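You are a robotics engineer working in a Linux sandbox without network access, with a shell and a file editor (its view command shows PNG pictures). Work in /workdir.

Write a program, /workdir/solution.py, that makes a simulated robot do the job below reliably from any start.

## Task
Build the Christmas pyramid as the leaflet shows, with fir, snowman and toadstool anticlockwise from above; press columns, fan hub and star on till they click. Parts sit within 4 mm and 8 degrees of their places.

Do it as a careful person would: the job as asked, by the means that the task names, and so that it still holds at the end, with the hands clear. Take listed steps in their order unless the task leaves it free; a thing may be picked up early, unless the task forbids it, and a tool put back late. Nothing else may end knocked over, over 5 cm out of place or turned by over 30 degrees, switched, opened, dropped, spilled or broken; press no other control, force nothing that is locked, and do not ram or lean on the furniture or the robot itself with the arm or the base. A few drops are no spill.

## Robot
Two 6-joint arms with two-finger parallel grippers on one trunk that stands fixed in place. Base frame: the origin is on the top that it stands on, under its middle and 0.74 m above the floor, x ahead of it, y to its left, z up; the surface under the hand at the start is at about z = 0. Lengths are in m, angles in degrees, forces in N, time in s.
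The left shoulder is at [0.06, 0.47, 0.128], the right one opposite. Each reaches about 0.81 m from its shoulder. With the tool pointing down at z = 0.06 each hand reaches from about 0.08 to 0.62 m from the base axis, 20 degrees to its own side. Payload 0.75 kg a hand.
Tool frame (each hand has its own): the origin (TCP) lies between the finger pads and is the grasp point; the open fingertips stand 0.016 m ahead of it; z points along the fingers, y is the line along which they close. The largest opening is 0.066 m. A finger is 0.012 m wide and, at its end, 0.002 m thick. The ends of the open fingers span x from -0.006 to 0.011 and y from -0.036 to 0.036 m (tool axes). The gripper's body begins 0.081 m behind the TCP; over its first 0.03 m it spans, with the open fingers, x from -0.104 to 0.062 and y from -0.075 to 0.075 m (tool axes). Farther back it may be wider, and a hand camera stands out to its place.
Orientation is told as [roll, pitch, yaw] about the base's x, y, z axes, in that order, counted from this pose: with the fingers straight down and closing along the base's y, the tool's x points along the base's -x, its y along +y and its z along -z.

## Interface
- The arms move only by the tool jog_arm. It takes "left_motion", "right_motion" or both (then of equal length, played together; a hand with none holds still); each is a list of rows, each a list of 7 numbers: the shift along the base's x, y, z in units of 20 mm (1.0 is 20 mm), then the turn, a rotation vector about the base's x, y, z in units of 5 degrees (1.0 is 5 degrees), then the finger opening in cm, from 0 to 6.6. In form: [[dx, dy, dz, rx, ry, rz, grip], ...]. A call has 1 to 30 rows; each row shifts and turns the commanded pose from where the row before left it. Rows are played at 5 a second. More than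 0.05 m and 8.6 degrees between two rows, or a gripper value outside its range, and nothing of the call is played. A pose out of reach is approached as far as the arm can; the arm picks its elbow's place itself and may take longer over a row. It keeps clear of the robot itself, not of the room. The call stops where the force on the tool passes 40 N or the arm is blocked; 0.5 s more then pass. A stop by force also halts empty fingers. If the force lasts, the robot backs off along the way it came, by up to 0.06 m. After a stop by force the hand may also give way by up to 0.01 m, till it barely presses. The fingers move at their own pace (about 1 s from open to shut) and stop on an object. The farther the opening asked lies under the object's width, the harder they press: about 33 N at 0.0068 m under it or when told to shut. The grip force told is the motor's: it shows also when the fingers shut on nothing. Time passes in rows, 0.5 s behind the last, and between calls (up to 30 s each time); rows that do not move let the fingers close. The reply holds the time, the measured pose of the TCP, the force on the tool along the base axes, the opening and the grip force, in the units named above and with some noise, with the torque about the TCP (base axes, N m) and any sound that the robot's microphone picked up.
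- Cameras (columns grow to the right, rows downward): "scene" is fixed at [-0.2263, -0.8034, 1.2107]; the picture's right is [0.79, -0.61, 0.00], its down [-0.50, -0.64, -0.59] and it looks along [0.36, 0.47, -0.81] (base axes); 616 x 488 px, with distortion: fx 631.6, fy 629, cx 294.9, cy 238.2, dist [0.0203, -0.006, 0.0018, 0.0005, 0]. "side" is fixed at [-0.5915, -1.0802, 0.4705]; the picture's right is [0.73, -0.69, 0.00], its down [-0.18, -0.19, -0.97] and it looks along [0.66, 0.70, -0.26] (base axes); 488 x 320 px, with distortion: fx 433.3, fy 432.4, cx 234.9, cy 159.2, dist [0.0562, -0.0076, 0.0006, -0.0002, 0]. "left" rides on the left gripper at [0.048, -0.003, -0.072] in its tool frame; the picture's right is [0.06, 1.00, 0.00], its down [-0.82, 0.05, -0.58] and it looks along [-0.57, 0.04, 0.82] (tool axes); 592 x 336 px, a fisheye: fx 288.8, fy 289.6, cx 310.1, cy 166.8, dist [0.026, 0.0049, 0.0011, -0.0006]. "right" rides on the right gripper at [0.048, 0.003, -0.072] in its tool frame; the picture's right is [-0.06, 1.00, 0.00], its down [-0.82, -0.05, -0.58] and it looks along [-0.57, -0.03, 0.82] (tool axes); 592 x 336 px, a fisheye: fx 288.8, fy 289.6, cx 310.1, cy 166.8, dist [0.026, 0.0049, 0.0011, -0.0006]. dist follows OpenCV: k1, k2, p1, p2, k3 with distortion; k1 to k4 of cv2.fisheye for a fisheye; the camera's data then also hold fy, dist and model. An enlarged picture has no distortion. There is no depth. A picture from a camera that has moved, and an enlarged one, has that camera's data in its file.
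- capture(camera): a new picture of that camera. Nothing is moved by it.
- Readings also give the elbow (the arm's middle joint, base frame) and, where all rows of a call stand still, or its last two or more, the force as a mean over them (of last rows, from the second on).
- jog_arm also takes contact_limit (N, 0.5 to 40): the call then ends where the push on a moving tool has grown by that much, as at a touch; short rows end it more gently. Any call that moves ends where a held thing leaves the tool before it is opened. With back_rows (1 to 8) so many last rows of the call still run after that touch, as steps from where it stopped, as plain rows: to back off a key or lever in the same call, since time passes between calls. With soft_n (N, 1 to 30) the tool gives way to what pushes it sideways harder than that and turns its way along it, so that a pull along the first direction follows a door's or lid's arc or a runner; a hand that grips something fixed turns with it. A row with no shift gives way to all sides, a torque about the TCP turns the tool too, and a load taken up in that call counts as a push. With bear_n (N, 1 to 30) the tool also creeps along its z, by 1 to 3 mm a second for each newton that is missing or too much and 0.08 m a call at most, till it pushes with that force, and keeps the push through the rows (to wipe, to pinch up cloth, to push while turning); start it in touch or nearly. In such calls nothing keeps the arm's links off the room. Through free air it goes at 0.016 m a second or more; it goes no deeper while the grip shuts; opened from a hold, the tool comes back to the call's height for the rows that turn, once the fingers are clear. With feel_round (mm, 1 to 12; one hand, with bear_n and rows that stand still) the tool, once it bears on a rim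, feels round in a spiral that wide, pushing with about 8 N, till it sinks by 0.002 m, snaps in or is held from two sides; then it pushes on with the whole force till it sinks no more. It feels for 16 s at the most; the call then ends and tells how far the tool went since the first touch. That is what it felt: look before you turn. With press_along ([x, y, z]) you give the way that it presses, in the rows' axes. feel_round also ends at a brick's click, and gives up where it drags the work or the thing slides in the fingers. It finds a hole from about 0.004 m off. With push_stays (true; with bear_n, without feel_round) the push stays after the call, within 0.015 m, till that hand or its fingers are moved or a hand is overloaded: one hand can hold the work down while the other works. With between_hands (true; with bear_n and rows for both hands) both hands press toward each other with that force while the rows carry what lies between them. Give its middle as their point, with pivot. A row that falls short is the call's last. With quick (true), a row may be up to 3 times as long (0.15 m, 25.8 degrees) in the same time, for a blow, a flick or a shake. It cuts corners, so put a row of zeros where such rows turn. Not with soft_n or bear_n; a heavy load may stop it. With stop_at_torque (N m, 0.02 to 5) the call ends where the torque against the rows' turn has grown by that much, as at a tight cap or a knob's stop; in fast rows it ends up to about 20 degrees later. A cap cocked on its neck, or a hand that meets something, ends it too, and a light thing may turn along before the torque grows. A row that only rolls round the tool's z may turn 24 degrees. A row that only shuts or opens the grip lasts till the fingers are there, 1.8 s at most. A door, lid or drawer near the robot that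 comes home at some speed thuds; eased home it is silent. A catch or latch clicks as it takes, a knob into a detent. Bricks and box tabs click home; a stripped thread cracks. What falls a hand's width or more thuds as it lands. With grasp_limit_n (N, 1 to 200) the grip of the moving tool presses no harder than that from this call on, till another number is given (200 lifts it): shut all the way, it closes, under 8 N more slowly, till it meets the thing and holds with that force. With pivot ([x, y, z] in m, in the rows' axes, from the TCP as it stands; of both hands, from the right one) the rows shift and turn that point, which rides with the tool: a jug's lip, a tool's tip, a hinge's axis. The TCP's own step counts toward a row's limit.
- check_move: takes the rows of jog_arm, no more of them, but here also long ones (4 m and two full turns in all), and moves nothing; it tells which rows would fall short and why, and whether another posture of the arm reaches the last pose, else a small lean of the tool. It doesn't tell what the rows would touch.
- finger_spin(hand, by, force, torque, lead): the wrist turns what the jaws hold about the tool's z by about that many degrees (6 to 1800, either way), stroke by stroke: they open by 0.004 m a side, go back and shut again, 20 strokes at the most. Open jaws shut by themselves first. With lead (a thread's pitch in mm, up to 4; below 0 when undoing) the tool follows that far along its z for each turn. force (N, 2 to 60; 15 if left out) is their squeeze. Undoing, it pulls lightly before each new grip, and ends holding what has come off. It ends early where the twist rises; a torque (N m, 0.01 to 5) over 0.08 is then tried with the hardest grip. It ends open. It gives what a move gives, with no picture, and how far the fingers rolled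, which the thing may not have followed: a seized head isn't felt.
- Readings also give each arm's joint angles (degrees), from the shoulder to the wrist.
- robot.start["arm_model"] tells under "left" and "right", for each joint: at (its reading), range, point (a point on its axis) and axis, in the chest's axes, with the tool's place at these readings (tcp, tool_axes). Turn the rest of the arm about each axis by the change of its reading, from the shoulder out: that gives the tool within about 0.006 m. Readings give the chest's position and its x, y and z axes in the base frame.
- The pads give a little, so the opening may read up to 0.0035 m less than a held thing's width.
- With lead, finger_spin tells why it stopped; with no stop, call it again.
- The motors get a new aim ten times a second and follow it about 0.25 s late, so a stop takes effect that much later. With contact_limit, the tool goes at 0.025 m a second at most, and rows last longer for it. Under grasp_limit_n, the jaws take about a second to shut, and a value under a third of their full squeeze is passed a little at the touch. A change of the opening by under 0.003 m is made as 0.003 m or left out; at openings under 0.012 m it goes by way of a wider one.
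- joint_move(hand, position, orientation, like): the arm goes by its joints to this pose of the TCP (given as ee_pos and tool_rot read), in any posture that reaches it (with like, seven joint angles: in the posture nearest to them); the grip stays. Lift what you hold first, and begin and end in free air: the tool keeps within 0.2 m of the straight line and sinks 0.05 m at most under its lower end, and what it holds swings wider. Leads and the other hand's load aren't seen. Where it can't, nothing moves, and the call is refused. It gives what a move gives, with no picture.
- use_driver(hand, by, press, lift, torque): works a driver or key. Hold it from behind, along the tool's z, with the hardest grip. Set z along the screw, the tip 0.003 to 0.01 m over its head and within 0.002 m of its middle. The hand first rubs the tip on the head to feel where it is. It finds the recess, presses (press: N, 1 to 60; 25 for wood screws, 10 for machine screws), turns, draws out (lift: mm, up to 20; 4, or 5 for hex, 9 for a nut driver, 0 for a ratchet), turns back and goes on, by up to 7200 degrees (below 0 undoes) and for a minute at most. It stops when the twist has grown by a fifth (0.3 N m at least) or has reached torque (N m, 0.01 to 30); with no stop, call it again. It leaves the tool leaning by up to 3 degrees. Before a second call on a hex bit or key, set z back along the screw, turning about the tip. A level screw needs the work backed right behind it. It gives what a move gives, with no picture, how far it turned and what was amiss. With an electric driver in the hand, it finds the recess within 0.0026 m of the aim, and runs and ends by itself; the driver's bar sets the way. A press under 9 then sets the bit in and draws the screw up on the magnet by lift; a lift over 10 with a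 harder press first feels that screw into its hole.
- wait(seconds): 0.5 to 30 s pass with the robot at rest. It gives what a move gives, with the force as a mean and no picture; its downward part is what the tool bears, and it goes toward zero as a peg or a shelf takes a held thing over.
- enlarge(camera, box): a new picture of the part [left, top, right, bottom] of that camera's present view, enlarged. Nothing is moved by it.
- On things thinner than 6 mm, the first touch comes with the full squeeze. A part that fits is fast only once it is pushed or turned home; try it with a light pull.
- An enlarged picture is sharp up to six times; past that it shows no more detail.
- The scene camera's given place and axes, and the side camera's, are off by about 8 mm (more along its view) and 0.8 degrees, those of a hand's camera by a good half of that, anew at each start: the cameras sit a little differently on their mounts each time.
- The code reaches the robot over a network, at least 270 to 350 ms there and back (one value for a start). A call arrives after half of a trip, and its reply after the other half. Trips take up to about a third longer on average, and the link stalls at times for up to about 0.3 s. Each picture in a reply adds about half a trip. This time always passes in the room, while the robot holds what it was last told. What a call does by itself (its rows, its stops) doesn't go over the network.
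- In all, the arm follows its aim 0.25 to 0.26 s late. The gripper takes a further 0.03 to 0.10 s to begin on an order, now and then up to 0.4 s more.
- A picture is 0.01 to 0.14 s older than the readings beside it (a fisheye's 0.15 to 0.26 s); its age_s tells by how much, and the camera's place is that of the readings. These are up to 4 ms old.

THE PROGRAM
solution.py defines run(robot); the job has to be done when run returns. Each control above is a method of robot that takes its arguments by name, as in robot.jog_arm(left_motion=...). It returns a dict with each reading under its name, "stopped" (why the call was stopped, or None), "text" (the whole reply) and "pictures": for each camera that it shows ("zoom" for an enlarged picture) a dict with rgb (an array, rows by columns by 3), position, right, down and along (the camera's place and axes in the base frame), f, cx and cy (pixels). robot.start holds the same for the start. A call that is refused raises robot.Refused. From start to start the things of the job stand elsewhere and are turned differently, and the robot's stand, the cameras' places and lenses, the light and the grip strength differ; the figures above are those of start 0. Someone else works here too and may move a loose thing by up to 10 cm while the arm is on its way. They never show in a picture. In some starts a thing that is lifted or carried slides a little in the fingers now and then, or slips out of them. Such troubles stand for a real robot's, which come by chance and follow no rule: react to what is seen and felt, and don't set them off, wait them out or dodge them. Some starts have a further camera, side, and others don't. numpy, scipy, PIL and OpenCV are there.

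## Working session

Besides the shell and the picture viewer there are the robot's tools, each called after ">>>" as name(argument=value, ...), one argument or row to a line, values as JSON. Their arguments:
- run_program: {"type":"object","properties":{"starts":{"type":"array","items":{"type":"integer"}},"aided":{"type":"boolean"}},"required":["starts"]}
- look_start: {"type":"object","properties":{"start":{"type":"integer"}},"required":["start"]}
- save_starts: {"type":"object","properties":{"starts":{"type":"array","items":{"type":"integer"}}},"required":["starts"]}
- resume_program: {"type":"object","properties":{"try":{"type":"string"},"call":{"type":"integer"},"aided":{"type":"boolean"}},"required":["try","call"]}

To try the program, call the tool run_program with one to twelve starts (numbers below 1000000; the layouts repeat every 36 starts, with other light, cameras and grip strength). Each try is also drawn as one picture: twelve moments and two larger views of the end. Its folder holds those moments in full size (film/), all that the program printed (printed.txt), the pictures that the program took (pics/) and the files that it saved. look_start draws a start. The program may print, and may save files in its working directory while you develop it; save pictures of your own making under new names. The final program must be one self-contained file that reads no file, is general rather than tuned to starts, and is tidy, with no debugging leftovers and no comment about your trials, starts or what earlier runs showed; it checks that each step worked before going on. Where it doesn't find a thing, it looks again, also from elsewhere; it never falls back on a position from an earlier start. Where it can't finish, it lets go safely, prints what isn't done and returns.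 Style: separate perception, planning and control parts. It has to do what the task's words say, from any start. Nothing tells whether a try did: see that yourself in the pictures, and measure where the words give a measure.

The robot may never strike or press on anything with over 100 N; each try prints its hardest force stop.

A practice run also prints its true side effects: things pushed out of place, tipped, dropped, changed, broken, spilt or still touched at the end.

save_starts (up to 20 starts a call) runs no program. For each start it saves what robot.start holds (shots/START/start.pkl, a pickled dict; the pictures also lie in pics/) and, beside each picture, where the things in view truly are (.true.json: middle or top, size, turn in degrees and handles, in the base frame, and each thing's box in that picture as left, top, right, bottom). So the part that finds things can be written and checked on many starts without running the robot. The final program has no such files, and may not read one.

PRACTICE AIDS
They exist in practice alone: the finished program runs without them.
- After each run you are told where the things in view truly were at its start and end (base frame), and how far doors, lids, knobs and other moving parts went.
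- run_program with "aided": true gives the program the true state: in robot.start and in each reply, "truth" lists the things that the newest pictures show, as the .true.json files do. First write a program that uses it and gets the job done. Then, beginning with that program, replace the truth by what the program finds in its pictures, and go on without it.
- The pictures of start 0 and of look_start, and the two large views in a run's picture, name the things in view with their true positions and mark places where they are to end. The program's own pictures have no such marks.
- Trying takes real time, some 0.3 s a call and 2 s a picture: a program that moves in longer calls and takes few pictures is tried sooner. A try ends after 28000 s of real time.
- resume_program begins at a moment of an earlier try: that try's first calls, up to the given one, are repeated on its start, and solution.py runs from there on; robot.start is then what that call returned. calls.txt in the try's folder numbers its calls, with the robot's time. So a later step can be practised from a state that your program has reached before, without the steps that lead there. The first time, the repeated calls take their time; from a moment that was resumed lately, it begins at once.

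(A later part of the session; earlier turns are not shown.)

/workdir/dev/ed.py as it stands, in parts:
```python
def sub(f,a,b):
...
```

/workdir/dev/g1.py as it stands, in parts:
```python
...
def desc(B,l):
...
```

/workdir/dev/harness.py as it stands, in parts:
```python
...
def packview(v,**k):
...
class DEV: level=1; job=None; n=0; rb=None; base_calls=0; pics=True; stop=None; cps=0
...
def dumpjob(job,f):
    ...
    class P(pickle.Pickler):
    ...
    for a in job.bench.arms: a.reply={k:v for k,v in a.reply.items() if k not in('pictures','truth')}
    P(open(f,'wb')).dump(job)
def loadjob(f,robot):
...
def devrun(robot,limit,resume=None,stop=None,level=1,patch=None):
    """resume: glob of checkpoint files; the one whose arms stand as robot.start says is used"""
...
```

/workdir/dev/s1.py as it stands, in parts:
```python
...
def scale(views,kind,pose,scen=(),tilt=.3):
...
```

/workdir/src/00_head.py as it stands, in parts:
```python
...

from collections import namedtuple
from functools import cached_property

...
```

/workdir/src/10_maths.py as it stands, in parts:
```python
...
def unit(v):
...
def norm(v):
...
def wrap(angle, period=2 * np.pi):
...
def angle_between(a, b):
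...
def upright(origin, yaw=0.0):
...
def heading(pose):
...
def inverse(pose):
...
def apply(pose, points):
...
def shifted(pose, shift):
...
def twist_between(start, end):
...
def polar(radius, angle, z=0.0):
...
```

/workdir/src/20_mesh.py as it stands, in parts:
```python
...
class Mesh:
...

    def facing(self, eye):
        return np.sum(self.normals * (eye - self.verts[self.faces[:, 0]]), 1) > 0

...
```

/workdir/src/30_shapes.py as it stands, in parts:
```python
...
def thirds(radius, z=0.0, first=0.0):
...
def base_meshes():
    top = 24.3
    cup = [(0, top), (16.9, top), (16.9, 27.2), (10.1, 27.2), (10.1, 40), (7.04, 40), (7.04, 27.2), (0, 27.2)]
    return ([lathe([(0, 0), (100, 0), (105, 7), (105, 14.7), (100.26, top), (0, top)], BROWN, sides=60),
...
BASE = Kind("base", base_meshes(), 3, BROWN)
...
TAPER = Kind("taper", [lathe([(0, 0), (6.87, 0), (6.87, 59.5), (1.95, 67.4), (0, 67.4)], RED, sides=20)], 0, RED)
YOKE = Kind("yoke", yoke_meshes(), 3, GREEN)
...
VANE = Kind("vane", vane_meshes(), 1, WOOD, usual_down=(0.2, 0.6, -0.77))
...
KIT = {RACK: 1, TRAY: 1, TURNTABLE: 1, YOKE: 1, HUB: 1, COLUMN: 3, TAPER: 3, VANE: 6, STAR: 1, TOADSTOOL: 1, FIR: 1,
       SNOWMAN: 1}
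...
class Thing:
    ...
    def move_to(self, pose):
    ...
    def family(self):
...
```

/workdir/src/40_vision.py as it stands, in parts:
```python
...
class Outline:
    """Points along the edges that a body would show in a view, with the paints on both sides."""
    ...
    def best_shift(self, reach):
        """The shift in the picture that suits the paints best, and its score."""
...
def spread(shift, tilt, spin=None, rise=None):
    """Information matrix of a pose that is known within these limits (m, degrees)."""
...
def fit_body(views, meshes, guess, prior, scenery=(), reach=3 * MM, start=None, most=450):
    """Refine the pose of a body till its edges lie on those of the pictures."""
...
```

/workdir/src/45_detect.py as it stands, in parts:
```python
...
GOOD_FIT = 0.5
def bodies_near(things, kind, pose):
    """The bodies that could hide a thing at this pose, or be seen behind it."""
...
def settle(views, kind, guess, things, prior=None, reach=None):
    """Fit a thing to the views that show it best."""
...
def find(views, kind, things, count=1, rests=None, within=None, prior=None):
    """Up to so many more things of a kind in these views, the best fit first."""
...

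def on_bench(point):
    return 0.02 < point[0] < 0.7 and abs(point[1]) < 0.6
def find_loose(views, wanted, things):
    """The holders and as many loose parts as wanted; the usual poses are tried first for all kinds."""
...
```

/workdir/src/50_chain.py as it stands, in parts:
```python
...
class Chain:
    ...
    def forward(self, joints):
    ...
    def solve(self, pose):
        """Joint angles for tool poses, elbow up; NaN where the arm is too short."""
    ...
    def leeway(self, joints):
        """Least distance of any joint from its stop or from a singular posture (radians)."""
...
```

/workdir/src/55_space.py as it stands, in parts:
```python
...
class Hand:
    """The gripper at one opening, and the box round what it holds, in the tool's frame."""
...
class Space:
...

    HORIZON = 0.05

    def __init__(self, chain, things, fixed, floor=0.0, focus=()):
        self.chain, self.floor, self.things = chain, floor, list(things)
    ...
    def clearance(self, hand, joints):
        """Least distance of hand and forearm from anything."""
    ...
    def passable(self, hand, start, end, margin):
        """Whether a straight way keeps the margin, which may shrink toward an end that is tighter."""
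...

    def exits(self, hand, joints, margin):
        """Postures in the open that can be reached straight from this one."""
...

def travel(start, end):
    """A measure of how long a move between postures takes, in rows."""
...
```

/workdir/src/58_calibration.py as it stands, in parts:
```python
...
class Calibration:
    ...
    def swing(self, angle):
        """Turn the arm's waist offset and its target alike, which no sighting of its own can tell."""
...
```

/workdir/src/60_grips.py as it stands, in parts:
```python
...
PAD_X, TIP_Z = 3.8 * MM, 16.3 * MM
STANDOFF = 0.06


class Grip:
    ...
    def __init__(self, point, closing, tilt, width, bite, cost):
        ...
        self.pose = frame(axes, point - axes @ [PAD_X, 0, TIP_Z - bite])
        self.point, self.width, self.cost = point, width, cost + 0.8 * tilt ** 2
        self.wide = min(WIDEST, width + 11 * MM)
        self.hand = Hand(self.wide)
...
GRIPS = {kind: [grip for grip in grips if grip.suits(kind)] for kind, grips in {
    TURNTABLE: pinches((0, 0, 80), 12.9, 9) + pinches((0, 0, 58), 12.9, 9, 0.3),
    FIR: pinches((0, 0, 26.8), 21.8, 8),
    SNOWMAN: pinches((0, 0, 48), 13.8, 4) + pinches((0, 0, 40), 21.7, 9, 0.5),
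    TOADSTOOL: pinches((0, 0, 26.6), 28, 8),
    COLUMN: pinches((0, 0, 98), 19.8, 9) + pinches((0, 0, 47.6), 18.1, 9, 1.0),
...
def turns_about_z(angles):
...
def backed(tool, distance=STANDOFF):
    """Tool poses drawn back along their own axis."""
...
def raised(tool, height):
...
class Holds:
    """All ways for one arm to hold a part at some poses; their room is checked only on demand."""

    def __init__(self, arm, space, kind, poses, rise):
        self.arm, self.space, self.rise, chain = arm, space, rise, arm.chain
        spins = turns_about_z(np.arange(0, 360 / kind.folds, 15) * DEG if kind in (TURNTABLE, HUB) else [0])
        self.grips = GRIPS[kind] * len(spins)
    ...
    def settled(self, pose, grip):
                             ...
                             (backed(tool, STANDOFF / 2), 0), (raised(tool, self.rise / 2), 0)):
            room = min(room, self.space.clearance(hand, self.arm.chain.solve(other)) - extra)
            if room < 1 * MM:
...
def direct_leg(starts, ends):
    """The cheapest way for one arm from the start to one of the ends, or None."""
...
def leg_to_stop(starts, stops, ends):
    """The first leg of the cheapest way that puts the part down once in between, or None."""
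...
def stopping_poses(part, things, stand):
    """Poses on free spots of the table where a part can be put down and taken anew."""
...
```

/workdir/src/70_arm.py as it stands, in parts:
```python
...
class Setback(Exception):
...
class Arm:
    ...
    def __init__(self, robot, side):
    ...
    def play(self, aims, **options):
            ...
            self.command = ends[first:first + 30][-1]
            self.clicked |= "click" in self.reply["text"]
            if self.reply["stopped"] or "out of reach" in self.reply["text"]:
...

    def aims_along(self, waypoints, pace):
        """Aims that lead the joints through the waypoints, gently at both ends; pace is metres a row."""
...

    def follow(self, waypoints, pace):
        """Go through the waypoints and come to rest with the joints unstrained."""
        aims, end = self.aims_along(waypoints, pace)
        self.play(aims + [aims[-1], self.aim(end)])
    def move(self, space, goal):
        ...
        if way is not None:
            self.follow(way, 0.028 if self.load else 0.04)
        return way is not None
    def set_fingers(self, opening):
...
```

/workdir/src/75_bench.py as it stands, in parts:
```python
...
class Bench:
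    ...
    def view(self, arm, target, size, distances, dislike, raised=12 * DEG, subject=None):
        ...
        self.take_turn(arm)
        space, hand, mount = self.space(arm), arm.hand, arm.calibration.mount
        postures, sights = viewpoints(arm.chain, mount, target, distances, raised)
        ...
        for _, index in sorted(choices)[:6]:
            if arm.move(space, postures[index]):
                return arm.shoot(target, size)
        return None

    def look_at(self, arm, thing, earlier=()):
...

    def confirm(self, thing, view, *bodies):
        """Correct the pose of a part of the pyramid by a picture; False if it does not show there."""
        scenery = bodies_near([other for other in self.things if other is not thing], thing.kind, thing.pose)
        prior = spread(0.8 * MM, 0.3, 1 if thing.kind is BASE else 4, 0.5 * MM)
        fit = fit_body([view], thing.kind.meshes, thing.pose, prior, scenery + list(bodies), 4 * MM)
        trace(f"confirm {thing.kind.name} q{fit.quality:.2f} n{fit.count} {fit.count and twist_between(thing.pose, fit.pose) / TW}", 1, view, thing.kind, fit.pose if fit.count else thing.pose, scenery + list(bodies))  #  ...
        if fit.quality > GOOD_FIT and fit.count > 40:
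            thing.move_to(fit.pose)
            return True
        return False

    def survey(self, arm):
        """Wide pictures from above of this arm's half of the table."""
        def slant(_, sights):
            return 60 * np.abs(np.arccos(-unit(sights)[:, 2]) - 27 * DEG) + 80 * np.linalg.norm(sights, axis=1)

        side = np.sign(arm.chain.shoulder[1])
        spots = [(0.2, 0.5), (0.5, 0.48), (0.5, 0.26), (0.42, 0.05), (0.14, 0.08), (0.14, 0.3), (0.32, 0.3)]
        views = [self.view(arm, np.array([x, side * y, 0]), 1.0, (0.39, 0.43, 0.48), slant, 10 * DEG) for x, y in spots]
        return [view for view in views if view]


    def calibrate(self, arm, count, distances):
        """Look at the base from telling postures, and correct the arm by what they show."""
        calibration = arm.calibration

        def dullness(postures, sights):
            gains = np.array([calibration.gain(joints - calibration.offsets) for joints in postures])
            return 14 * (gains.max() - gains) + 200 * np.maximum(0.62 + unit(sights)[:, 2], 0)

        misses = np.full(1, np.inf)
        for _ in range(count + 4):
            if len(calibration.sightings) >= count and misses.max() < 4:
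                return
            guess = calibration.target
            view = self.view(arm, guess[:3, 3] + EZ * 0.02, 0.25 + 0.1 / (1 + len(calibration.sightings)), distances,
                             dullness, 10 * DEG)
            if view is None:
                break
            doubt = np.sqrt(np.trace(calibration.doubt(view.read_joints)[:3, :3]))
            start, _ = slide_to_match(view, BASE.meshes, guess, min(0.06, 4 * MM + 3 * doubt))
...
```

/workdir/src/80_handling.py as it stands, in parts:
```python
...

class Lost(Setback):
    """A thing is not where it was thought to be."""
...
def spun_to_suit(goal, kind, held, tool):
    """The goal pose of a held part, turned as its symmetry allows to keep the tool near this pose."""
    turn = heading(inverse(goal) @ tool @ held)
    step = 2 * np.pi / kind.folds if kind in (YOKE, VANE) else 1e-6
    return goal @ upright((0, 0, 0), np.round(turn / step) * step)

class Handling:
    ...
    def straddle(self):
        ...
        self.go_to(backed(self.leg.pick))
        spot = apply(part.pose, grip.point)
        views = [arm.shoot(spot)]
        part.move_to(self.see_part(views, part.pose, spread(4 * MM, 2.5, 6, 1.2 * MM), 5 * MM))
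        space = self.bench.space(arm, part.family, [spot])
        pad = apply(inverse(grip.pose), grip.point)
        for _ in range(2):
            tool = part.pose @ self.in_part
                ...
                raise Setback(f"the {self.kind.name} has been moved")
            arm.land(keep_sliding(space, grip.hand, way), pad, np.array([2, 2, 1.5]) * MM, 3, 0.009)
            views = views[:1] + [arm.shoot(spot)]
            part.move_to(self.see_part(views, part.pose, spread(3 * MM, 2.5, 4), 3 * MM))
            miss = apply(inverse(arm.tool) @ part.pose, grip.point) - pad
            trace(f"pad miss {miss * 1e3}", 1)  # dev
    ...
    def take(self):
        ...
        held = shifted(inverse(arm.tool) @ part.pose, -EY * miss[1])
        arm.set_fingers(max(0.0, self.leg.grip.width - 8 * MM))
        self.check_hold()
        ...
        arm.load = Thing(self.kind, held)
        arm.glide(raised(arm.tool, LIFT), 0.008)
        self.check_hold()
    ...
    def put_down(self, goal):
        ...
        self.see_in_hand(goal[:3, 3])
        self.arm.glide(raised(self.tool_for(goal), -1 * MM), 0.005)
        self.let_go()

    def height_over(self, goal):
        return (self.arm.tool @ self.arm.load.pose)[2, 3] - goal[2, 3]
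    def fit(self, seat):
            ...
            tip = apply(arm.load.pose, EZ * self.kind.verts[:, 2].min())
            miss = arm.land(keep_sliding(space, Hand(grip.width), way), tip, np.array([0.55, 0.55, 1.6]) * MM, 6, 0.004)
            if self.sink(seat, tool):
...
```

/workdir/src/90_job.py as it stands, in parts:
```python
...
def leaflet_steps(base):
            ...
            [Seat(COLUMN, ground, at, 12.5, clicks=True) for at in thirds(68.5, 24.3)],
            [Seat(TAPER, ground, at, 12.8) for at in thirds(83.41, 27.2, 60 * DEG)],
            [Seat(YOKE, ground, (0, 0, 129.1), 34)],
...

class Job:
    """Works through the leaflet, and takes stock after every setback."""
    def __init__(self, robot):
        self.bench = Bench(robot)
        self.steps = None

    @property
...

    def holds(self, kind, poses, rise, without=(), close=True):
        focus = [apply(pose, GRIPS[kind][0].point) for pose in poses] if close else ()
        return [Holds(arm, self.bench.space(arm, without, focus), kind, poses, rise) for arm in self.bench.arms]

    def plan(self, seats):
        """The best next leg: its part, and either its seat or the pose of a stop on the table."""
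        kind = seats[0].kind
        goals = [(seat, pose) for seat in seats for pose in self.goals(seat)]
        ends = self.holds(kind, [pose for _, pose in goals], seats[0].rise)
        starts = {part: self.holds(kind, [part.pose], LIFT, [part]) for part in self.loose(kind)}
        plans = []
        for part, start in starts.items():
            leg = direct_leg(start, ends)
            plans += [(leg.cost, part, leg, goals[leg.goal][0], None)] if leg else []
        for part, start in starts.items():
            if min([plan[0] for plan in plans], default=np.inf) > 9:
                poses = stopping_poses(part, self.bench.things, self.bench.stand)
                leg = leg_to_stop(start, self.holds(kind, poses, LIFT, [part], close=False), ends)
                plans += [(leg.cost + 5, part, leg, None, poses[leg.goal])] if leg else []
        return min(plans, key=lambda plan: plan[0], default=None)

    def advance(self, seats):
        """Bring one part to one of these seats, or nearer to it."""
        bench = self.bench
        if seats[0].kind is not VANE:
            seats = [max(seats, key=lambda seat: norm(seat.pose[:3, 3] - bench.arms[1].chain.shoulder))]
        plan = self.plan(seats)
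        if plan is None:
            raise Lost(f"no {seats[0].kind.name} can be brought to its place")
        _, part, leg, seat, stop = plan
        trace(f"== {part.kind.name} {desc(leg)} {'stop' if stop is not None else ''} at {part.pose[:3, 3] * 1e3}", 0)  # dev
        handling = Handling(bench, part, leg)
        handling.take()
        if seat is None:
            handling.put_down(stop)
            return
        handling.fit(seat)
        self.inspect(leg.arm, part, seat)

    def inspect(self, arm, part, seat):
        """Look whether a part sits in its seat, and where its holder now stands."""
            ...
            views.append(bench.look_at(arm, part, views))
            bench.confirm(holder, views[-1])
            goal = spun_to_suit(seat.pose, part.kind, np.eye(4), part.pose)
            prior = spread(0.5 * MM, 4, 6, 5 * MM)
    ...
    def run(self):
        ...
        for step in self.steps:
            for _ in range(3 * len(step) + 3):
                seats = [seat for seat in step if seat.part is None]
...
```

```bash
cd /workdir/dev; python3 - <<'E'
from ed import *
between('55_space.py','    def exits(self','def travel(','''    def escape(self, hand, joints, margin):
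        """Postures that lead step by step from a tight place into the open."""
        way = [joints]
        for _ in range(6):
            room = self.clearance(hand, way[-1])
            if room > 1.2 * margin:
                break
            tool = self.chain.forward(way[-1])
            steps = self.chain.solve(np.array([shifted(tool, 0.022 * direction) for direction in self.WAYS_OUT]))
            gains = [(self.clearance(hand, step) + 4 * MM * direction[2], number)
                     for number, (step, direction) in enumerate(zip(steps, self.WAYS_OUT)) if self.chain.leeway(step) > 0]
            free = (steps[number] for _, number in sorted(gains, reverse=True) if all(
                self.clearance(hand, between) > min(room, 6 * MM) - 1.5 * MM
                for between in np.linspace(way[-1], steps[number], 5)[1:]))
            step = next(free, None)
            if step is None:
                break
            way.append(step)
        return way

    def exits(self, hand, joints, margin):
        """Postures in the open that can be reached straight from this one."""
        tool = self.chain.forward(joints)
        shifts = [up * EZ - back * tool[:3, 2] for up, back in ((0.05, 0), (0.03, 0.05), (0.11, 0), (0.08, 0.1))]
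        others = [self.chain.solve(shifted(tool, shift)) for shift in shifts]
        others += [joints - np.eye(6)[1] * lift * DEG for lift in (12, 26)]
        return [joints] + [other for other in others if self.chain.leeway(other) > 0
                           and self.clearance(hand, other) > margin and self.passable(hand, joints, other, margin)]

    def open_route(self, hand, start, goal, margin):
        if self.passable(hand, start, goal, margin):
            return [start, goal]
        ways, entries = [], self.exits(hand, goal, margin)
        for out in self.exits(hand, start, margin):
            for back in entries:
                ways.append([start, out, back, goal])
                for share in (0.15, 0.5, 0.85):
                    for lift in (-12, -30):
                        over = out + (back - out) * share
                        over[1:3] = np.array([lift, 70 - lift]) * DEG
                        ways.append([start, out, over, back, goal])
        ways.sort(key=lambda way: sum(travel(a, b) for a, b in zip(way, way[1:])))
        for way in ways[1:120]:
            if (all(self.clearance(hand, over) > margin for over in way[2:-2])
                    and all(self.passable(hand, a, b, margin) for a, b in zip(way[1:-2], way[2:-1]))):
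                return way
        return None

    def route(self, hand, start, goal):
        """Waypoints from start to goal in the joints, or None."""
        for margin in (0.022, 0.013):
            if self.passable(hand, start, goal, margin):
                return [start, goal]
            out, back = self.escape(hand, start, margin), self.escape(hand, goal, margin)
            way = self.open_route(hand, out[-1], back[-1], margin)
            if way is not None:
                return out[:-1] + way + back[-2::-1]
        return None


''')
sub('55_space.py',"    HORIZON = 0.05\n","    HORIZON = 0.05\n    WAYS_OUT = unit([EZ] + [polar(1, k * 45 * DEG, rise) for k in range(8) for rise in (0.2, 1.2)])\n")
between('70_arm.py','    def aims_along','    def follow','''    def aims_along(self, waypoints, pace, space=None):
        """Aims that lead the joints through the waypoints at a pace (m a row), slower where it is tight."""
        path = [waypoints[0]]
        for start, end in zip(waypoints, waypoints[1:]):
            path += list(np.linspace(start, end, 2 + int(2 * travel(start, end)))[1:])
        tools = [self.chain.forward(joints) for joints in path]
        twists = np.array([twist_between(a, b) for a, b in zip(tools, tools[1:])])
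        lengths = np.maximum(np.linalg.norm(twists[:, :3], axis=1), 0.3 * np.linalg.norm(twists[:, 3:], axis=1))
        hand = self.hand
        room = np.array([space.clearance(hand, joints) if space else 1.0 for joints in path])
        paces = np.minimum(pace, 0.006 + 0.8 * np.maximum(np.minimum(room[1:], room[:-1]), 0))
        marks = np.r_[0, np.cumsum(lengths / paces + 1e-9)]
        speeds = np.ones(int(marks[-1]) + 3)
        speeds[[0, 1, -2, -1]] = 0.35, 0.75, 0.6, 0.2
        times = np.r_[0, np.cumsum(speeds)] / speeds.sum() * marks[-1]
        path = np.stack([np.interp(times, marks, column) for column in np.transpose(path)], 1)
        senses = np.clip(np.diff(path, axis=0) / np.diff(times)[:, None] / (3 * pace * DEG), -1, 1)
        return [self.aim(joints, sense) for joints, sense in zip(path, np.vstack([senses[:1], senses]))], path[-1]

''')
sub('70_arm.py','''    def follow(self, waypoints, pace):
        """Go through the waypoints and come to rest with the joints unstrained."""
        aims, end = self.aims_along(waypoints, pace)''','''    def follow(self, waypoints, pace, space=None):
        """Go through the waypoints and come to rest with the joints unstrained."""
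        aims, end = self.aims_along(waypoints, pace, space)''')
sub('70_arm.py',"self.follow(way, 0.028 if self.load else 0.04)","self.follow(way, 0.034 if self.load else 0.044, space)")
sub('75_bench.py',"space, hand, mount = self.space(arm), arm.hand, arm.calibration.mount","space, hand, mount = self.space(arm), arm.hand if arm.load else Hand(WIDEST), arm.calibration.mount")
sub('75_bench.py','''            if arm.move(space, postures[index]):
''','''            if arm.move(space, postures[index]):
                if not arm.load and arm.opening < WIDEST:
                    arm.set_fingers(WIDEST)
''')
sub('60_grips.py','''        self.point, self.width, self.cost = point, width, cost + 0.8 * tilt ** 2
''','''        seen_from_above = np.exp(-(angle_between(apply(self.pose, EYE_IN_TOOL) - point, EZ) / (24 * DEG)) ** 2)
        self.point, self.width, self.cost = point, width, cost + 0.8 * tilt ** 2 + 1.5 * seen_from_above
''')
sub('60_grips.py',"STANDOFF = 0.06\n","EYE_IN_TOOL = np.array([0.048, 0, -0.072])\nSTANDOFF = 0.06\n")
sub('80_handling.py','''        part.move_to(self.see_part(views, part.pose, spread(4 * MM, 2.5, 6, 1.2 * MM), 5 * MM))''','''        tilt = 0.3 if part.pose[2, 2] > 0.999 else 3
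        part.move_to(self.see_part(views, part.pose, spread(4 * MM, tilt, 6, 1.2 * MM), 5 * MM))''')
sub('80_handling.py',"spread(3 * MM, 2.5, 4), 3 * MM","spread(3 * MM, tilt, 4), 3 * MM")
sub('80_handling.py',"arm.set_fingers(max(0.0, self.leg.grip.width - 8 * MM))","arm.set_fingers(0.0)")
sub('80_handling.py','''        self.arm.glide(raised(self.tool_for(goal), -1 * MM), 0.005)
        self.let_go()
''','''        self.arm.glide(raised(self.tool_for(goal), -2 * MM), 0.005)
        self.let_go()
        self.part.pose = shifted(spun_to_suit(goal, self.kind, np.eye(4), self.part.pose),
                                 (self.part.pose - goal)[:3, 3] * [1, 1, 0])
''')
sub('80_handling.py','''    turn = heading(inverse(goal) @ tool @ held)
    step = 2 * np.pi / kind.folds if kind in (YOKE, VANE) else 1e-6
''','''    turn = heading(inverse(goal) @ tool @ held)
    step = 2 * np.pi / kind.folds if kind is YOKE or kind is VANE or goal[2, 2] < 0.9 else 1e-6
''')
sub('90_job.py',"            bench.confirm(holder, views[-1])\n","            bench.confirm(holder, views[-1])\n")
E
cat > ../solution.py <<'E'
import sys; sys.path.insert(0,'/workdir/dev')
from harness import *
def run(robot): devrun(robot,1500,'022_start0/cp120.pkl',stop=13,level=0)
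E
```

```text
(no output)
```

>>> resume_program(
  try="022_start0",
  call=120,
)

```text
start 0: the program ran to its end; ended at 816 s after 199 calls; force stops 0; side effects: none; picture: runs/023_start0/film.png
truly, at the start (base frame, m): round pyramid base middle [0.318, -0.042, 0.023], turned -90.0 degrees; spindle turntable middle [0.136, -0.144, 0.068], turned -100.0 degrees; little fir middle [0.082, -0.054, 0.028], turned 179.0 degrees; little snowman middle [0.164, -0.294, 0.026], turned -10.0 degrees; little toadstool middle [0.2, -0.526, 0.021], turned 90.0 degrees; thin taper middle [0.377, -0.455, 0.04], turned -94.0 degrees; thin taper middle [0.432, -0.459, 0.04], turned -94.0 degrees; thin taper middle [0.487, -0.462, 0.04], turned -94.0 degrees; three-armed yoke middle [0.374, -0.258, 0.006], turned -94.0 degrees; fan vane middle [0.237, 0.387, 0.008], turned -71.0 degrees; fan vane middle [0.427, 0.34, 0.03], turned 0.0 degrees; fan vane middle [0.123, 0.239, 0.008], turned 178.0 degrees; fan vane middle [0.429, 0.236, 0.008], turned 69.0 degrees; fan vane middle [0.267, 0.268, 0.008], turned 153.0 degrees; fan vane middle [0.464, 0.425, 0.008], turned 10.0 degrees; turned column middle [0.38, -0.399, 0.078], turned -94.0 degrees
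truly, at the end (base frame, m): round pyramid base middle [0.317, -0.042, 0.023], turned -90.0 degrees; spindle turntable middle [0.317, -0.043, 0.096], turned 90.0 degrees; little fir middle [0.3, -0.073, 0.064], turned 61.0 degrees; little snowman middle [0.351, -0.043, 0.062], turned -121.0 degrees; little toadstool middle [0.3, -0.014, 0.057], turned -109.0 degrees; thin taper middle [0.233, -0.042, 0.058], turned -72.0 degrees; thin taper middle [0.359, -0.115, 0.058], turned 2.0 degrees; thin taper middle [0.359, 0.03, 0.058], turned 119.0 degrees; three-armed yoke middle [0.374, -0.258, 0.006], turned -94.0 degrees; fan vane middle [0.237, 0.387, 0.008], turned -71.0 degrees; fan vane middle [0.427, 0.34, 0.03], turned 0.0 degrees; fan vane middle [0.123, 0.239, 0.008], turned 178.0 degrees; fan vane middle [0.429, 0.236, 0.008], turned 69.0 degrees; fan vane middle [0.267, 0.268, 0.008], turned 153.0 degrees; fan vane middle [0.464, 0.425, 0.008], turned 10.0 degrees; turned column middle [0.386, -0.043, 0.083], turned -44.0 degrees
resumed (0.0014235697088198773, '/workdir/runs/022_start0/cp120.pkl')
  290 checkpoint 120
  290 == toadstool r tilt20v pt[0.0, 0.0, 27.0] c0.4 e65  at [ 239.5 -259.7   -0.6]
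  358 inspect q0.88 n114 [-0.  -0.1 -1.4  2.5  1.3  1. ] [6]
  358 checkpoint 144
  358 == fir r tilt30v pt[0.0, 0.0, 27.0] c0.7 e112  at [ 87.9 -52.6  -0. ]
  409 inspect q0.99 n106 [-0.3  0.3 -1.1 -1.2  0.7  0.9] [12]
  409 checkpoint 163
  409 == column r tilt20v pt[0.0, 0.0, 98.0] c0.1 e77  at [ 380.6 -400.1   17.9]
  475 inspect q0.89 n301 [ 0.3  0.2 -0.7  0.6 -0.2 -1.1] [18]
  475 checkpoint 189
  475 == column r tilt20v pt[0.0, 0.0, 98.0] c0.1 e77  at [ 435.4 -404.    18.3]
  541 inspect q0.91 n304 [ 0.1  0.2 -0.4  0.4 -0.5  2.1] [24]
  541 checkpoint 215
  541 == column r tilt20v pt[0.0, 0.0, 98.0] c0.1 e105  at [ 490.  -407.9   18.8]
  604 inspect q0.88 n318 [ 0.   0.2 -0.1  0.5 -0.6  0.6] [30]
  604 checkpoint 241
  604 == taper r tilt10^ pt[0.0, 0.0, 48.0] c2.9 e51  at [ 487.7 -463.1    6.3]
  673 inspect q0.98 n73 [-0.  -0.  -4.1 -1.  -0.8  3.3] [36]
  679 inspect q0.97 n139 [-0.2 -0.4 -2.6  0.2 -0.3 -3.2] [38]
  679 checkpoint 267
  679 == taper r tilt10v pt[0.0, 0.0, 48.0] c0.1 e90  at [ 432.4 -459.4    6. ]
  723 inspect q0.92 n75 [-0.1  0.  -3.1 -0.3  0.  -0.6] [44]
  729 inspect q0.92 n158 [ 0.2  0.  -2.5  0.1  0.2 -4.2] [46]
  729 checkpoint 288
  729 == taper r tilt10v pt[0.0, 0.0, 48.0] c0.1 e92  at [ 377.7 -455.5    5.6]
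  783 inspect q0.96 n82 [-0.   0.  -3.8 -0.5  0.2 -1.7] [52]
  796 inspect q0.97 n153 [-0.  -0.3 -2.7  0.3  0.  -6.3] [54]
  796 checkpoint 312
  796 == yoke r tilt0^ pt[26.0, 0.0, 8.0] c1.0 e70  at [ 357.4 -259.1   -0.2]
Traceback (most recent call last):
  File "/workdir/src/90_job.py", line 128, in run
    self.advance(seats)
    ~~~~~~~~~~~~^^^^^^^
  File "/workdir/src/90_job.py", line 94, in advance
    handling.take()
    ~~~~~~~~~~~~~^^
  File "/workdir/src/80_handling.py", line 85, in take
    miss = self.straddle()
  File "/workdir/src/80_handling.py", line 81, in straddle
    raise Setback(f"the fingers do not get round the {self.kind.name}")
eng.Setback: the fingers do not get round the yoke

1.24 times; it has an f, cx and cy of its own
calls 199 real 513
```

```bash
cd /workdir; grep -v -e gap -e checkpoint runs/023_start0/trace.txt | cut -c1-110 | sed -n '1,200p' | grep -v ' land ' | sed -n '1,12p;20,62p;72,86p;105,140p'; grep -c land runs/023_start0/trace.txt
```

```text
  290 == toadstool r tilt20v pt[0.0, 0.0, 27.0] c0.4 e65  at [ 239.5 -259.7   -0.6]
  299 see toadstool q0.88 n183 [-3.3  0.7 -1.9  0.2 -0.2  1.3] [1]
  308 see toadstool q0.86 n471 [ 0.   0.1  0.4  0.2 -0.2 -1.5] [2]
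  308 pad miss [-0.7 -0.7 -0.9]
  325 see toadstool q0.66 n283 [-1.5 -0.   0.2 -0.5  0.   0.2] [3]
  325 confirm turntable q0.87 n416 [ 3.2 -3.   0.6 -0.2  0.4  0.3] [4]
  346 sink to 5.5: at 6.9 off [-1.   0.1] F[-2.3, -4.4, -1.4] 
  349 sink to -1.0: at 0.8 off [-0.5 -0.5] F[-0.3, -3.5, -1.5] 
  358 confirm turntable q0.96 n536 [ 0.6 -0.3 -0.7 -0.2 -0.4  0.7] [5]
  358 inspect q0.88 n114 [-0.  -0.1 -1.4  2.5  1.3  1. ] [6]
  358 == fir r tilt30v pt[0.0, 0.0, 27.0] c0.7 e112  at [ 87.9 -52.6  -0. ]
  370 see fir q0.92 n177 [-5.   1.8 -1.1  0.2 -0.  -0.2] [7]
  409 inspect q0.99 n106 [-0.3  0.3 -1.1 -1.2  0.7  0.9] [12]
  409 == column r tilt20v pt[0.0, 0.0, 98.0] c0.1 e77  at [ 380.6 -400.1   17.9]
  413 see column q0.88 n407 [ 1.3 -0.   0.2 -0.1 -0.2  0.2] [13]
  422 see column q0.79 n866 [ 0.3  0.2 -0.5 -0.  -0.  -0.5] [14]
  422 pad miss [-0.6 -0.3  0.6]
  432 see column q0.77 n502 [ 1.8  0.6 -0.4  0.4 -0.7  0.6] [15]
  432 confirm base q0.76 n405 [ 2.3  0.  -0.1 -0.3  0.   0.1] [16]
  455 sink to 8.0: at 9.9 off [0.1 0.6] F[0.6, 0.8, -0.7] 
  457 sink to -1.0: at 0.6 off [1.1 0.7] F[-0.2, -1.1, -2.8] 
  459  press 10: at -0.1 off [ 0.4 -0.2] F[-2.9, -3.3, 3.2] 
  461  press 16: at -0.3 off [ 0.5 -0.1] F[3.9, 5.4, 13.5] 
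  463  press 22: at -1.6 off [0.8 0.5] F[0.3, 0.5, 17.1] ['heard: snap']
  465  press 28: at -1.6 off [0.9 0.5] F[1.0, 0.4, 25.5] 
  475 confirm base q0.92 n233 [-0.4 -0.  -0.  -0.1  0.1 -0.2] [17]
  475 inspect q0.89 n301 [ 0.3  0.2 -0.7  0.6 -0.2 -1.1] [18]
  475 == column r tilt20v pt[0.0, 0.0, 98.0] c0.1 e77  at [ 435.4 -404.    18.3]
  479 see column q0.91 n413 [ 1.3 -0.1  0.1  0.  -0.1 -0.8] [19]
  484 see column q0.84 n862 [ 0.3  0.2 -0.8  0.   0.1 -0.6] [20]
  484 pad miss [1.  0.6 1.1]
  495 see column q0.74 n499 [ 0.3  0.7 -0.1  0.4  0.2  0.4] [21]
  495 confirm base q0.85 n383 [-0.9  1.2  0.2  0.2  0.1 -0.1] [22]
  521 sink to 8.0: at 9.9 off [1.7 0.5] F[0.6, -0.4, -0.2] 
  524 sink to -1.0: at 0.8 off [0.7 0.6] F[2.1, 3.8, 0.5] 
  526  press 10: at -0.0 off [0.5 0.6] F[1.6, 3.6, 7.8] 
  528  press 16: at -0.2 off [0.7 1.3] F[-1.0, -1.1, 10.4] 
  530  press 22: at -1.3 off [0.7 0.2] F[0.1, -0.4, 17.7] ['heard: snap']
  531  press 28: at -1.4 off [1.  0.1] F[0.1, -0.6, 23.9] 
  541 confirm base q0.91 n260 [ 0.  -0.2  0.   0.1  0.1  0.2] [23]
  541 inspect q0.91 n304 [ 0.1  0.2 -0.4  0.4 -0.5  2.1] [24]
  541 == column r tilt20v pt[0.0, 0.0, 98.0] c0.1 e105  at [ 490.  -407.9   18.8]
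  546 see column q0.91 n412 [ 1.4  0.1 -0.3  0.1  0.  -0.5] [25]
  551 see column q0.84 n860 [ 0.3  0.  -0.8 -0.   0.1 -1.3] [26]
  551 pad miss [ 0.3 -0.6  2. ]
  560 see column q0.66 n496 [ 1.7  1.2  0.   0.8 -0.7  0.6] [27]
  560 confirm base q0.84 n362 [-0.  -0.9 -0.4 -0.1 -0.2 -0. ] [28]
  584 sink to 8.0: at 10.0 off [0.7 0.7] F[-2.1, -1.3, -1.0] 
  587 sink to -1.0: at -0.3 off [ 1.  -0.6] F[-1.7, -3.8, -0.4] 
  589  press 10: at -0.4 off [ 1.3 -0.3] F[0.0, -0.4, 7.2] 
  591  press 16: at -0.2 off [1.6 0.9] F[0.0, 1.7, 11.3] 
  593  press 22: at -1.5 off [1.3 0.7] F[-0.3, -0.5, 17.1] ['heard: snap']
  594  press 28: at -2.2 off [1.3 0.4] F[-1.0, -1.7, 26.1] 
  604 confirm base q0.74 n427 [-0.2 -0.6 -0.1  0.  -0.  -0.1] [29]
  604 inspect q0.88 n318 [ 0.   0.2 -0.1  0.5 -0.6  0.6] [30]
  673 confirm base q0.66 n193 [-0.6  0.7  0.3 -0.  -0.2  0. ] [35]
  673 inspect q0.98 n73 [-0.  -0.  -4.1 -1.  -0.8  3.3] [36]
  679 confirm base q0.92 n284 [ 0.6 -0.3  0.6 -0.2  0.3 -0.2] [37]
  679 inspect q0.97 n139 [-0.2 -0.4 -2.6  0.2 -0.3 -3.2] [38]
  679 == taper r tilt10v pt[0.0, 0.0, 48.0] c0.1 e90  at [ 432.4 -459.4    6. ]
  684 see taper q0.97 n86 [-0.3 -0.9 -0.4  0.   0.  -1.6] [39]
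  688 see taper q0.95 n229 [ 0.   0.4 -0.1  0.   0.  -4.1] [40]
  688 pad miss [ 0.2 -0.1  1.1]
  698 see taper q0.75 n176 [ 0.4 -0.8 -0.6  0.1  0.1  1. ] [41]
  698 confirm base q0.72 n277 [-0.6 -0.6 -1.1  0.  -0.1  0. ] [42]
  709 sink to 8.3: at 9.6 off [ 1.1 -0.2] F[1.8, 2.5, 0.1] 
  711 sink to 2.3: at 3.6 off [0.3 0.2] F[0.4, -0.2, -1.3] 
  714 sink to -1.0: at 0.1 off [ 0.6 -0.1] F[-2.1, -2.6, -1.9] 
  723 confirm base q0.65 n367 [-0.6 -0.3 -0.1 -0.  -0.   0. ] [43]
  723 inspect q0.92 n75 [-0.1  0.  -3.1 -0.3  0.  -0.6] [44]
  810 pad miss [-38.6  21.8   1.7]
  815 see yoke q0.83 n485 [-0.  -0.1 -0.1 -0.2  0.1  0.1] [57]
  815 pad miss [-38.1  23.4   0.5]
47
```

View /workdir/runs/023_start0/film.png

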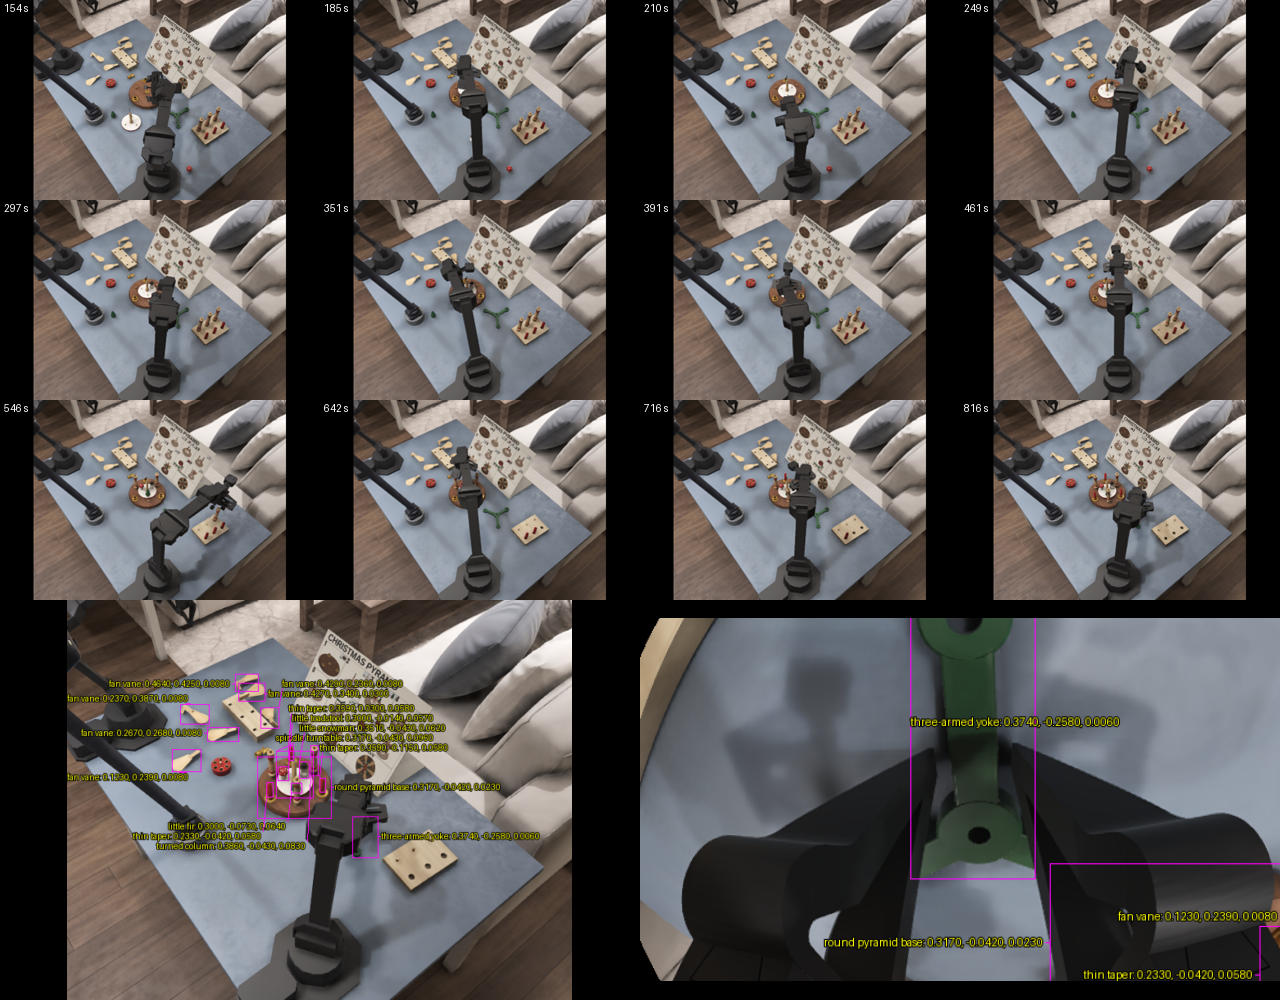

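```bash
cd /workdir/dev; python3 - <<'E'
from ed import *
sub('00_head.py',"from collections import namedtuple\n","import copy\nfrom collections import namedtuple\n")
sub('20_mesh.py','''    def facing(self, eye):''','''    def moved(self, pose):
        mesh = copy.copy(self)
        mesh.verts, mesh.centre = apply(pose, self.verts), apply(pose, self.centre)
        mesh.normals = self.normals @ pose[:3, :3].T
        return mesh

    def facing(self, eye):''')
sub('30_shapes.py',"(7.04, 40), (7.04, 27.2), (0, 27.2)]","(7.04, 40), (7.04, 24.5), (0, 24.5)]")
sub('45_detect.py','''def on_bench(point):''','''def spin_to_match(view, thing, scenery):
    """The pose of a thing that turns freely, with all that is fitted to it, that suits a picture best."""
    meshes = [mesh.moved(inverse(thing.pose) @ member.pose) for member in thing.family for mesh in member.kind.meshes]
    marks = [mesh for mesh in meshes if norm(mesh.centre[:2]) > 8 * MM]
    axle = [mesh for mesh in meshes if mesh not in marks]

    def score(turn):
        pose = thing.pose @ upright((0, 0, 0), turn)
        outline = Outline(view, marks, pose, scenery + [(axle, pose)], most=100)
        count = outline.plain.sum()
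        return outline.best_shift(max(3.0, 2 * MM * view.scale(thing.middle)))[1] * count / (count + 8) if count else 0.0

    present = score(0.0)
    if present > 0.45:
        return thing.pose
    span = 180 if thing.fitted else 180 / thing.kind.folds
    best, turn = max((score(turn) - 0.02 * abs(turn), turn) for turn in np.arange(-span, span, 6) * DEG)
    trace(f"spin {thing.kind.name} {present:.2f} -> {best:.2f} at {turn / DEG:.0f}", 1)  # dev
    return thing.pose @ upright((0, 0, 0), turn if best > present + 0.08 else 0.0)


def on_bench(point):''')
sub('70_arm.py','self.clicked |= "click" in self.reply["text"]','self.clicked |= any(sound in self.reply["text"] for sound in ("snap", "click"))')
sub('60_grips.py','''    def __init__(self, arm, space, kind, poses, rise):
        self.arm, self.space, self.rise, chain = arm, space, rise, arm.chain
''','''    def __init__(self, arm, kind, poses, spaces, rise):
        self.arm, self.spaces, self.rise, chain = arm, spaces, rise, arm.chain
''')
sub('60_grips.py',"self.space.clearance(hand,","self.spaces[pose].clearance(hand,")
sub('60_grips.py','''        self.point, self.width, self.cost =''','''        self.pad = np.array([PAD_X, 0, TIP_Z - bite])
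        self.point, self.width, self.cost =''')
between('75_bench.py','    def confirm(self','    def calibrate(','''    def confirm(self, thing, view, *bodies):
        """Correct the pose of a part of the pyramid by a picture; False if it does not show there."""
        if thing.kind is not BASE:
            apart = [other for other in self.things if other not in thing.family]
            thing.move_to(spin_to_match(view, thing, bodies_near(apart, thing.kind, thing.pose) + list(bodies)))
        scenery = bodies_near([other for other in self.things if other is not thing], thing.kind, thing.pose)
        prior = spread(1.5 * MM, 0.3, 1 if thing.kind is BASE else 4, 0.7 * MM)
        fit = fit_body([view], thing.kind.meshes, thing.pose, prior, scenery + list(bodies), 4 * MM)
        trace(f"confirm {thing.kind.name} q{fit.quality:.2f} n{fit.count} {fit.count and twist_between(thing.pose, fit.pose) / TW}", 1, view, thing.kind, fit.pose if fit.count else thing.pose, scenery + list(bodies))  # dev
        if fit.quality > 0.45 and fit.count > 40:
            thing.move_to(fit.pose)
            return True
        return False

    def survey(self, arm, slant=27 * DEG):
        """Wide pictures from above of this arm's half of the table."""
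        def dislike(_, sights):
            return 60 * np.abs(np.arccos(-unit(sights)[:, 2]) - slant) + 80 * np.linalg.norm(sights, axis=1)

        side = np.sign(arm.chain.shoulder[1])
        spots = [(0.2, 0.5), (0.5, 0.48), (0.5, 0.26), (0.42, 0.05), (0.14, 0.08), (0.14, 0.3), (0.32, 0.3)]
        views = [self.view(arm, np.array([x, side * y, 0]), 1.0, (0.39, 0.43, 0.48), dislike, 10 * DEG) for x, y in spots]
        return [view for view in views if view]

    def take_stock(self, slant):
        """Survey the table anew, and find the base and all that is not yet fitted."""
        base, leaflet = self.things[:2]
        self.floor = 0.1
        try:
            views = [view for arm in self.arms for view in self.survey(arm, slant)]
        finally:
            self.floor = 0.0
        fit = settle(views, BASE, base.pose, base.family[1:])
        if fit.quality > GOOD_FIT:
            base.move_to(fit.pose)
        else:
            for found in find(views, BASE, [leaflet], within=on_bench):
                turn = wrap(heading(found.pose) - heading(base.pose), 120 * DEG)
                base.move_to(upright(found.pose[:3, 3], heading(base.pose) + turn))
        standing = [base, leaflet] + base.family[1:]
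        wanted = {kind: count - sum(thing.kind is kind for thing in standing) for kind, count in KIT.items()}
        self.things = standing + find_loose(views, wanted, standing)
        trace(f"stock {[(t.kind.name, round(t.quality, 2)) for t in self.things[len(standing):]]}", 0)  # dev
        keepviews(views)  # dev
        return views

''')
# handling
between('80_handling.py','        spot = apply(part.pose, grip.point)','        views = [arm.shoot(spot)]','        spot = apply(self.leg.pick, grip.pad)\n')
sub('80_handling.py',"        pad = apply(inverse(grip.pose), grip.point)\n","")
sub('80_handling.py',"way), pad, np.array([2, 2, 1.5]) * MM, 3, 0.009)","way), grip.pad, np.array([2.2, 2.2, 1.6]) * MM, 3, 0.009)")
sub('80_handling.py',"miss = apply(inverse(arm.tool) @ part.pose, grip.point) - pad","miss = apply(inverse(arm.tool) @ part.pose @ self.in_part, grip.pad) - grip.pad")
sub('80_handling.py',"space = self.bench.space(arm, part.family, [spot])","space = self.bench.space(arm, [part], [spot])")
sub('80_handling.py',"np.array([0.55, 0.55, 1.6]) * MM, 6, 0.004)","np.array([0.7, 0.7, 1.8]) * MM, 5, 0.004)")
sub('80_handling.py',"            miss = arm.land(keep_sliding(space, Hand","            arm.land(keep_sliding(space, Hand")
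sub('80_handling.py',"arm.glide(raised(arm.tool, LIFT), 0.008)","arm.glide(raised(arm.tool, lift_of(self.kind)), 0.008)")
sub('80_handling.py','''class Lost(Setback):''','''def lift_of(kind):
    return LIFT + 0.012 * (kind is YOKE)


class Lost(Setback):''')
sub('80_handling.py','''    def height_over(self, goal):''','''    def swing(self, rotor, angle):
        """Turn the fan by one of its vanes, held loosely between the fingers."""
        arm, grip = self.arm, self.leg.grip
        self.straddle()
        arm.set_fingers(grip.width + 4 * MM)
        turns = turns_about_z(np.linspace(0, angle + np.sign(angle) * 3 * DEG, 10))
        way = arm.chain.solve(rotor.pose @ turns @ inverse(rotor.pose) @ arm.tool)
        arm.follow(way[np.logical_and.accumulate(arm.chain.leeway(way) > 0)], 0.014)
        turn = heading(inverse(self.part.pose) @ arm.tool @ inverse(self.in_part)) - np.sign(angle) * 3 * DEG
        rotor.move_to(rotor.pose @ upright((0, 0, 0), turn))
        arm.set_fingers(grip.wide)
        arm.glide(backed(arm.tool), 0.012)

    def height_over(self, goal):''')
sub('90_job.py',"Seat(TAPER, ground, at, 12.8) for at in thirds(83.41, 27.2, 60 * DEG)","Seat(TAPER, ground, at, 15.7) for at in thirds(83.41, 24.3, 60 * DEG)")
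between('90_job.py','    def holds(self','    def inspect(','''    def holds(self, kind, poses, rise, without=(), close=True):
        """For each arm, the ways to hold a part at these poses."""
        focus = [apply(pose, GRIPS[kind][0].point) for pose in poses] if close else ()
        return [Holds(arm, kind, poses, [self.bench.space(arm, without, focus)] * len(poses), rise)
                for arm in self.bench.arms]

    def endings(self, seats):
        """The goals on these seats, also with the fan turned first, and each arm's ways to reach them."""
        kind, rotor = seats[0].kind, self.steps[0][0].part
        can_turn = kind is VANE and seats[0].holder.part.fitted
        goals, spaces = [], []
        for turn in np.array([0, 20, -20, 40, -40, 60, -60]) * DEG if can_turn else [0]:
            if turn:
                rotor.move_to(rotor.pose @ upright((0, 0, 0), turn))
            more = [Goal(seat, pose, turn) for seat in seats for pose in self.goals(seat)]
            focus = [apply(goal.pose, GRIPS[kind][0].point) for goal in more]
            goals += more
            spaces += [[self.bench.space(arm, focus=focus) for arm in self.bench.arms]] * len(more)
            if turn:
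                rotor.move_to(rotor.pose @ upright((0, 0, 0), -turn))
        ends = [Holds(arm, kind, [goal.pose for goal in goals], own, seats[0].rise)
                for arm, own in zip(self.bench.arms, zip(*spaces))]
        for end in ends:
            end.costs += np.array([2.5 + abs(goal.turn) if goal.turn else 0 for goal in goals])[:, None, None]
        return goals, ends

    def plan(self, seats):
        """The best next leg, with its part and its goal: a seat, or a stop on the table."""
        kind = seats[0].kind
        goals, ends = self.endings(seats)
        starts = {part: self.holds(kind, [part.pose], lift_of(kind), [part]) for part in self.loose(kind)}
        plans = []
        for part, start in starts.items():
            leg = direct_leg(start, ends)
            plans += [(leg.cost, part, leg, goals[leg.goal])] if leg else []
        for part, start in starts.items():
            if min([plan[0] for plan in plans], default=np.inf) > 10:
                poses = stopping_poses(part, self.bench.things, self.bench.stand)
                leg = leg_to_stop(start, self.holds(kind, poses, LIFT, [part], close=False), ends)
                plans += [(leg.cost + 5, part, leg, Goal(None, poses[leg.goal], 0))] if leg else []
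        if not plans:
            raise Lost(f"no {kind.name} can be brought to its place")
        return min(plans, key=lambda plan: plan[0])[1:]

    def turn_fan(self, angle):
        rotor, hub = self.steps[0][0].part, self.steps[-1][0].holder.part
        angles, plans = angle * np.array([1, 0.75, 0.5, 0.3]), []
        for vane in hub.fitted:
            poses = rotor.pose @ turns_about_z(angles) @ inverse(rotor.pose) @ vane.pose
            ends = self.holds(VANE, poses, 0.0, rotor.family)
            for end in ends:
                end.costs += np.array([0, 4, 8, 12])[:, None, None]
            leg = direct_leg(self.holds(VANE, [vane.pose], 0.0, [vane]), ends)
            plans += [(leg, vane)] if leg else []
        if not plans:
            raise Setback("the fan cannot be turned")
        leg, vane = min(plans, key=lambda plan: plan[0].cost)
        trace(f"== turn fan {angle / DEG:.0f} by {angles[leg.goal] / DEG:.0f} {desc(leg)}", 0)  # dev
        self.handling = Handling(self.bench, vane, leg)
        self.handling.swing(rotor, angles[leg.goal])
        self.bench.confirm(hub, self.bench.look_at(leg.arm, hub))

    def advance(self, seats):
        """Bring one part to one of these seats, or nearer to it."""
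        if seats[0].kind is not VANE:
            seats = [max(seats, key=lambda seat: norm(seat.pose[:3, 3] - self.bench.arms[1].chain.shoulder))]
        part, leg, goal = self.plan(seats)
        if goal.turn:
            self.turn_fan(goal.turn)
            return
        trace(f"== {part.kind.name} {desc(leg)} {'' if goal.seat else 'stop'} at {part.pose[:3, 3] * 1e3}", 0)  # dev
        self.handling = Handling(self.bench, part, leg)
        self.handling.take()
        if goal.seat is None:
            self.handling.put_down(goal.pose)
        else:
            self.handling.fit(goal.seat)
            self.inspect(leg.arm, part, goal.seat)

''')
sub('90_job.py','''class Job:''','''Goal = namedtuple("Goal", "seat pose turn")


class Job:''')
sub('90_job.py',"        self.steps = None\n","        self.steps, self.handling = None, None\n")
sub('90_job.py',"range(3 * len(step) + 3)","range(4 * len(step) + 3)")
E
cat >> harness.py <<'E'
def _keep(views):
    DEV.stock=getattr(DEV,'stock',0)+1; pickle.dump([packview(v) for v in views],open(f'stock{DEV.stock}.pkl','wb'))
eng.keepviews=_keep
E
python3 - <<'E'
s=open('harness.py').read()
s=s.replace("    P(open(f,'wb')).dump(job)","    job.handling=None; P(open(f,'wb')).dump(job)")
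open('harness.py','w').write(s)
E
cat > ../solution.py <<'E'
import sys; sys.path.insert(0,'/workdir/dev')
from harness import *
def run(robot): devrun(robot,1500,'023_start0/cp312.pkl',stop=5,level=1)
E
```

```text
(no output)
```

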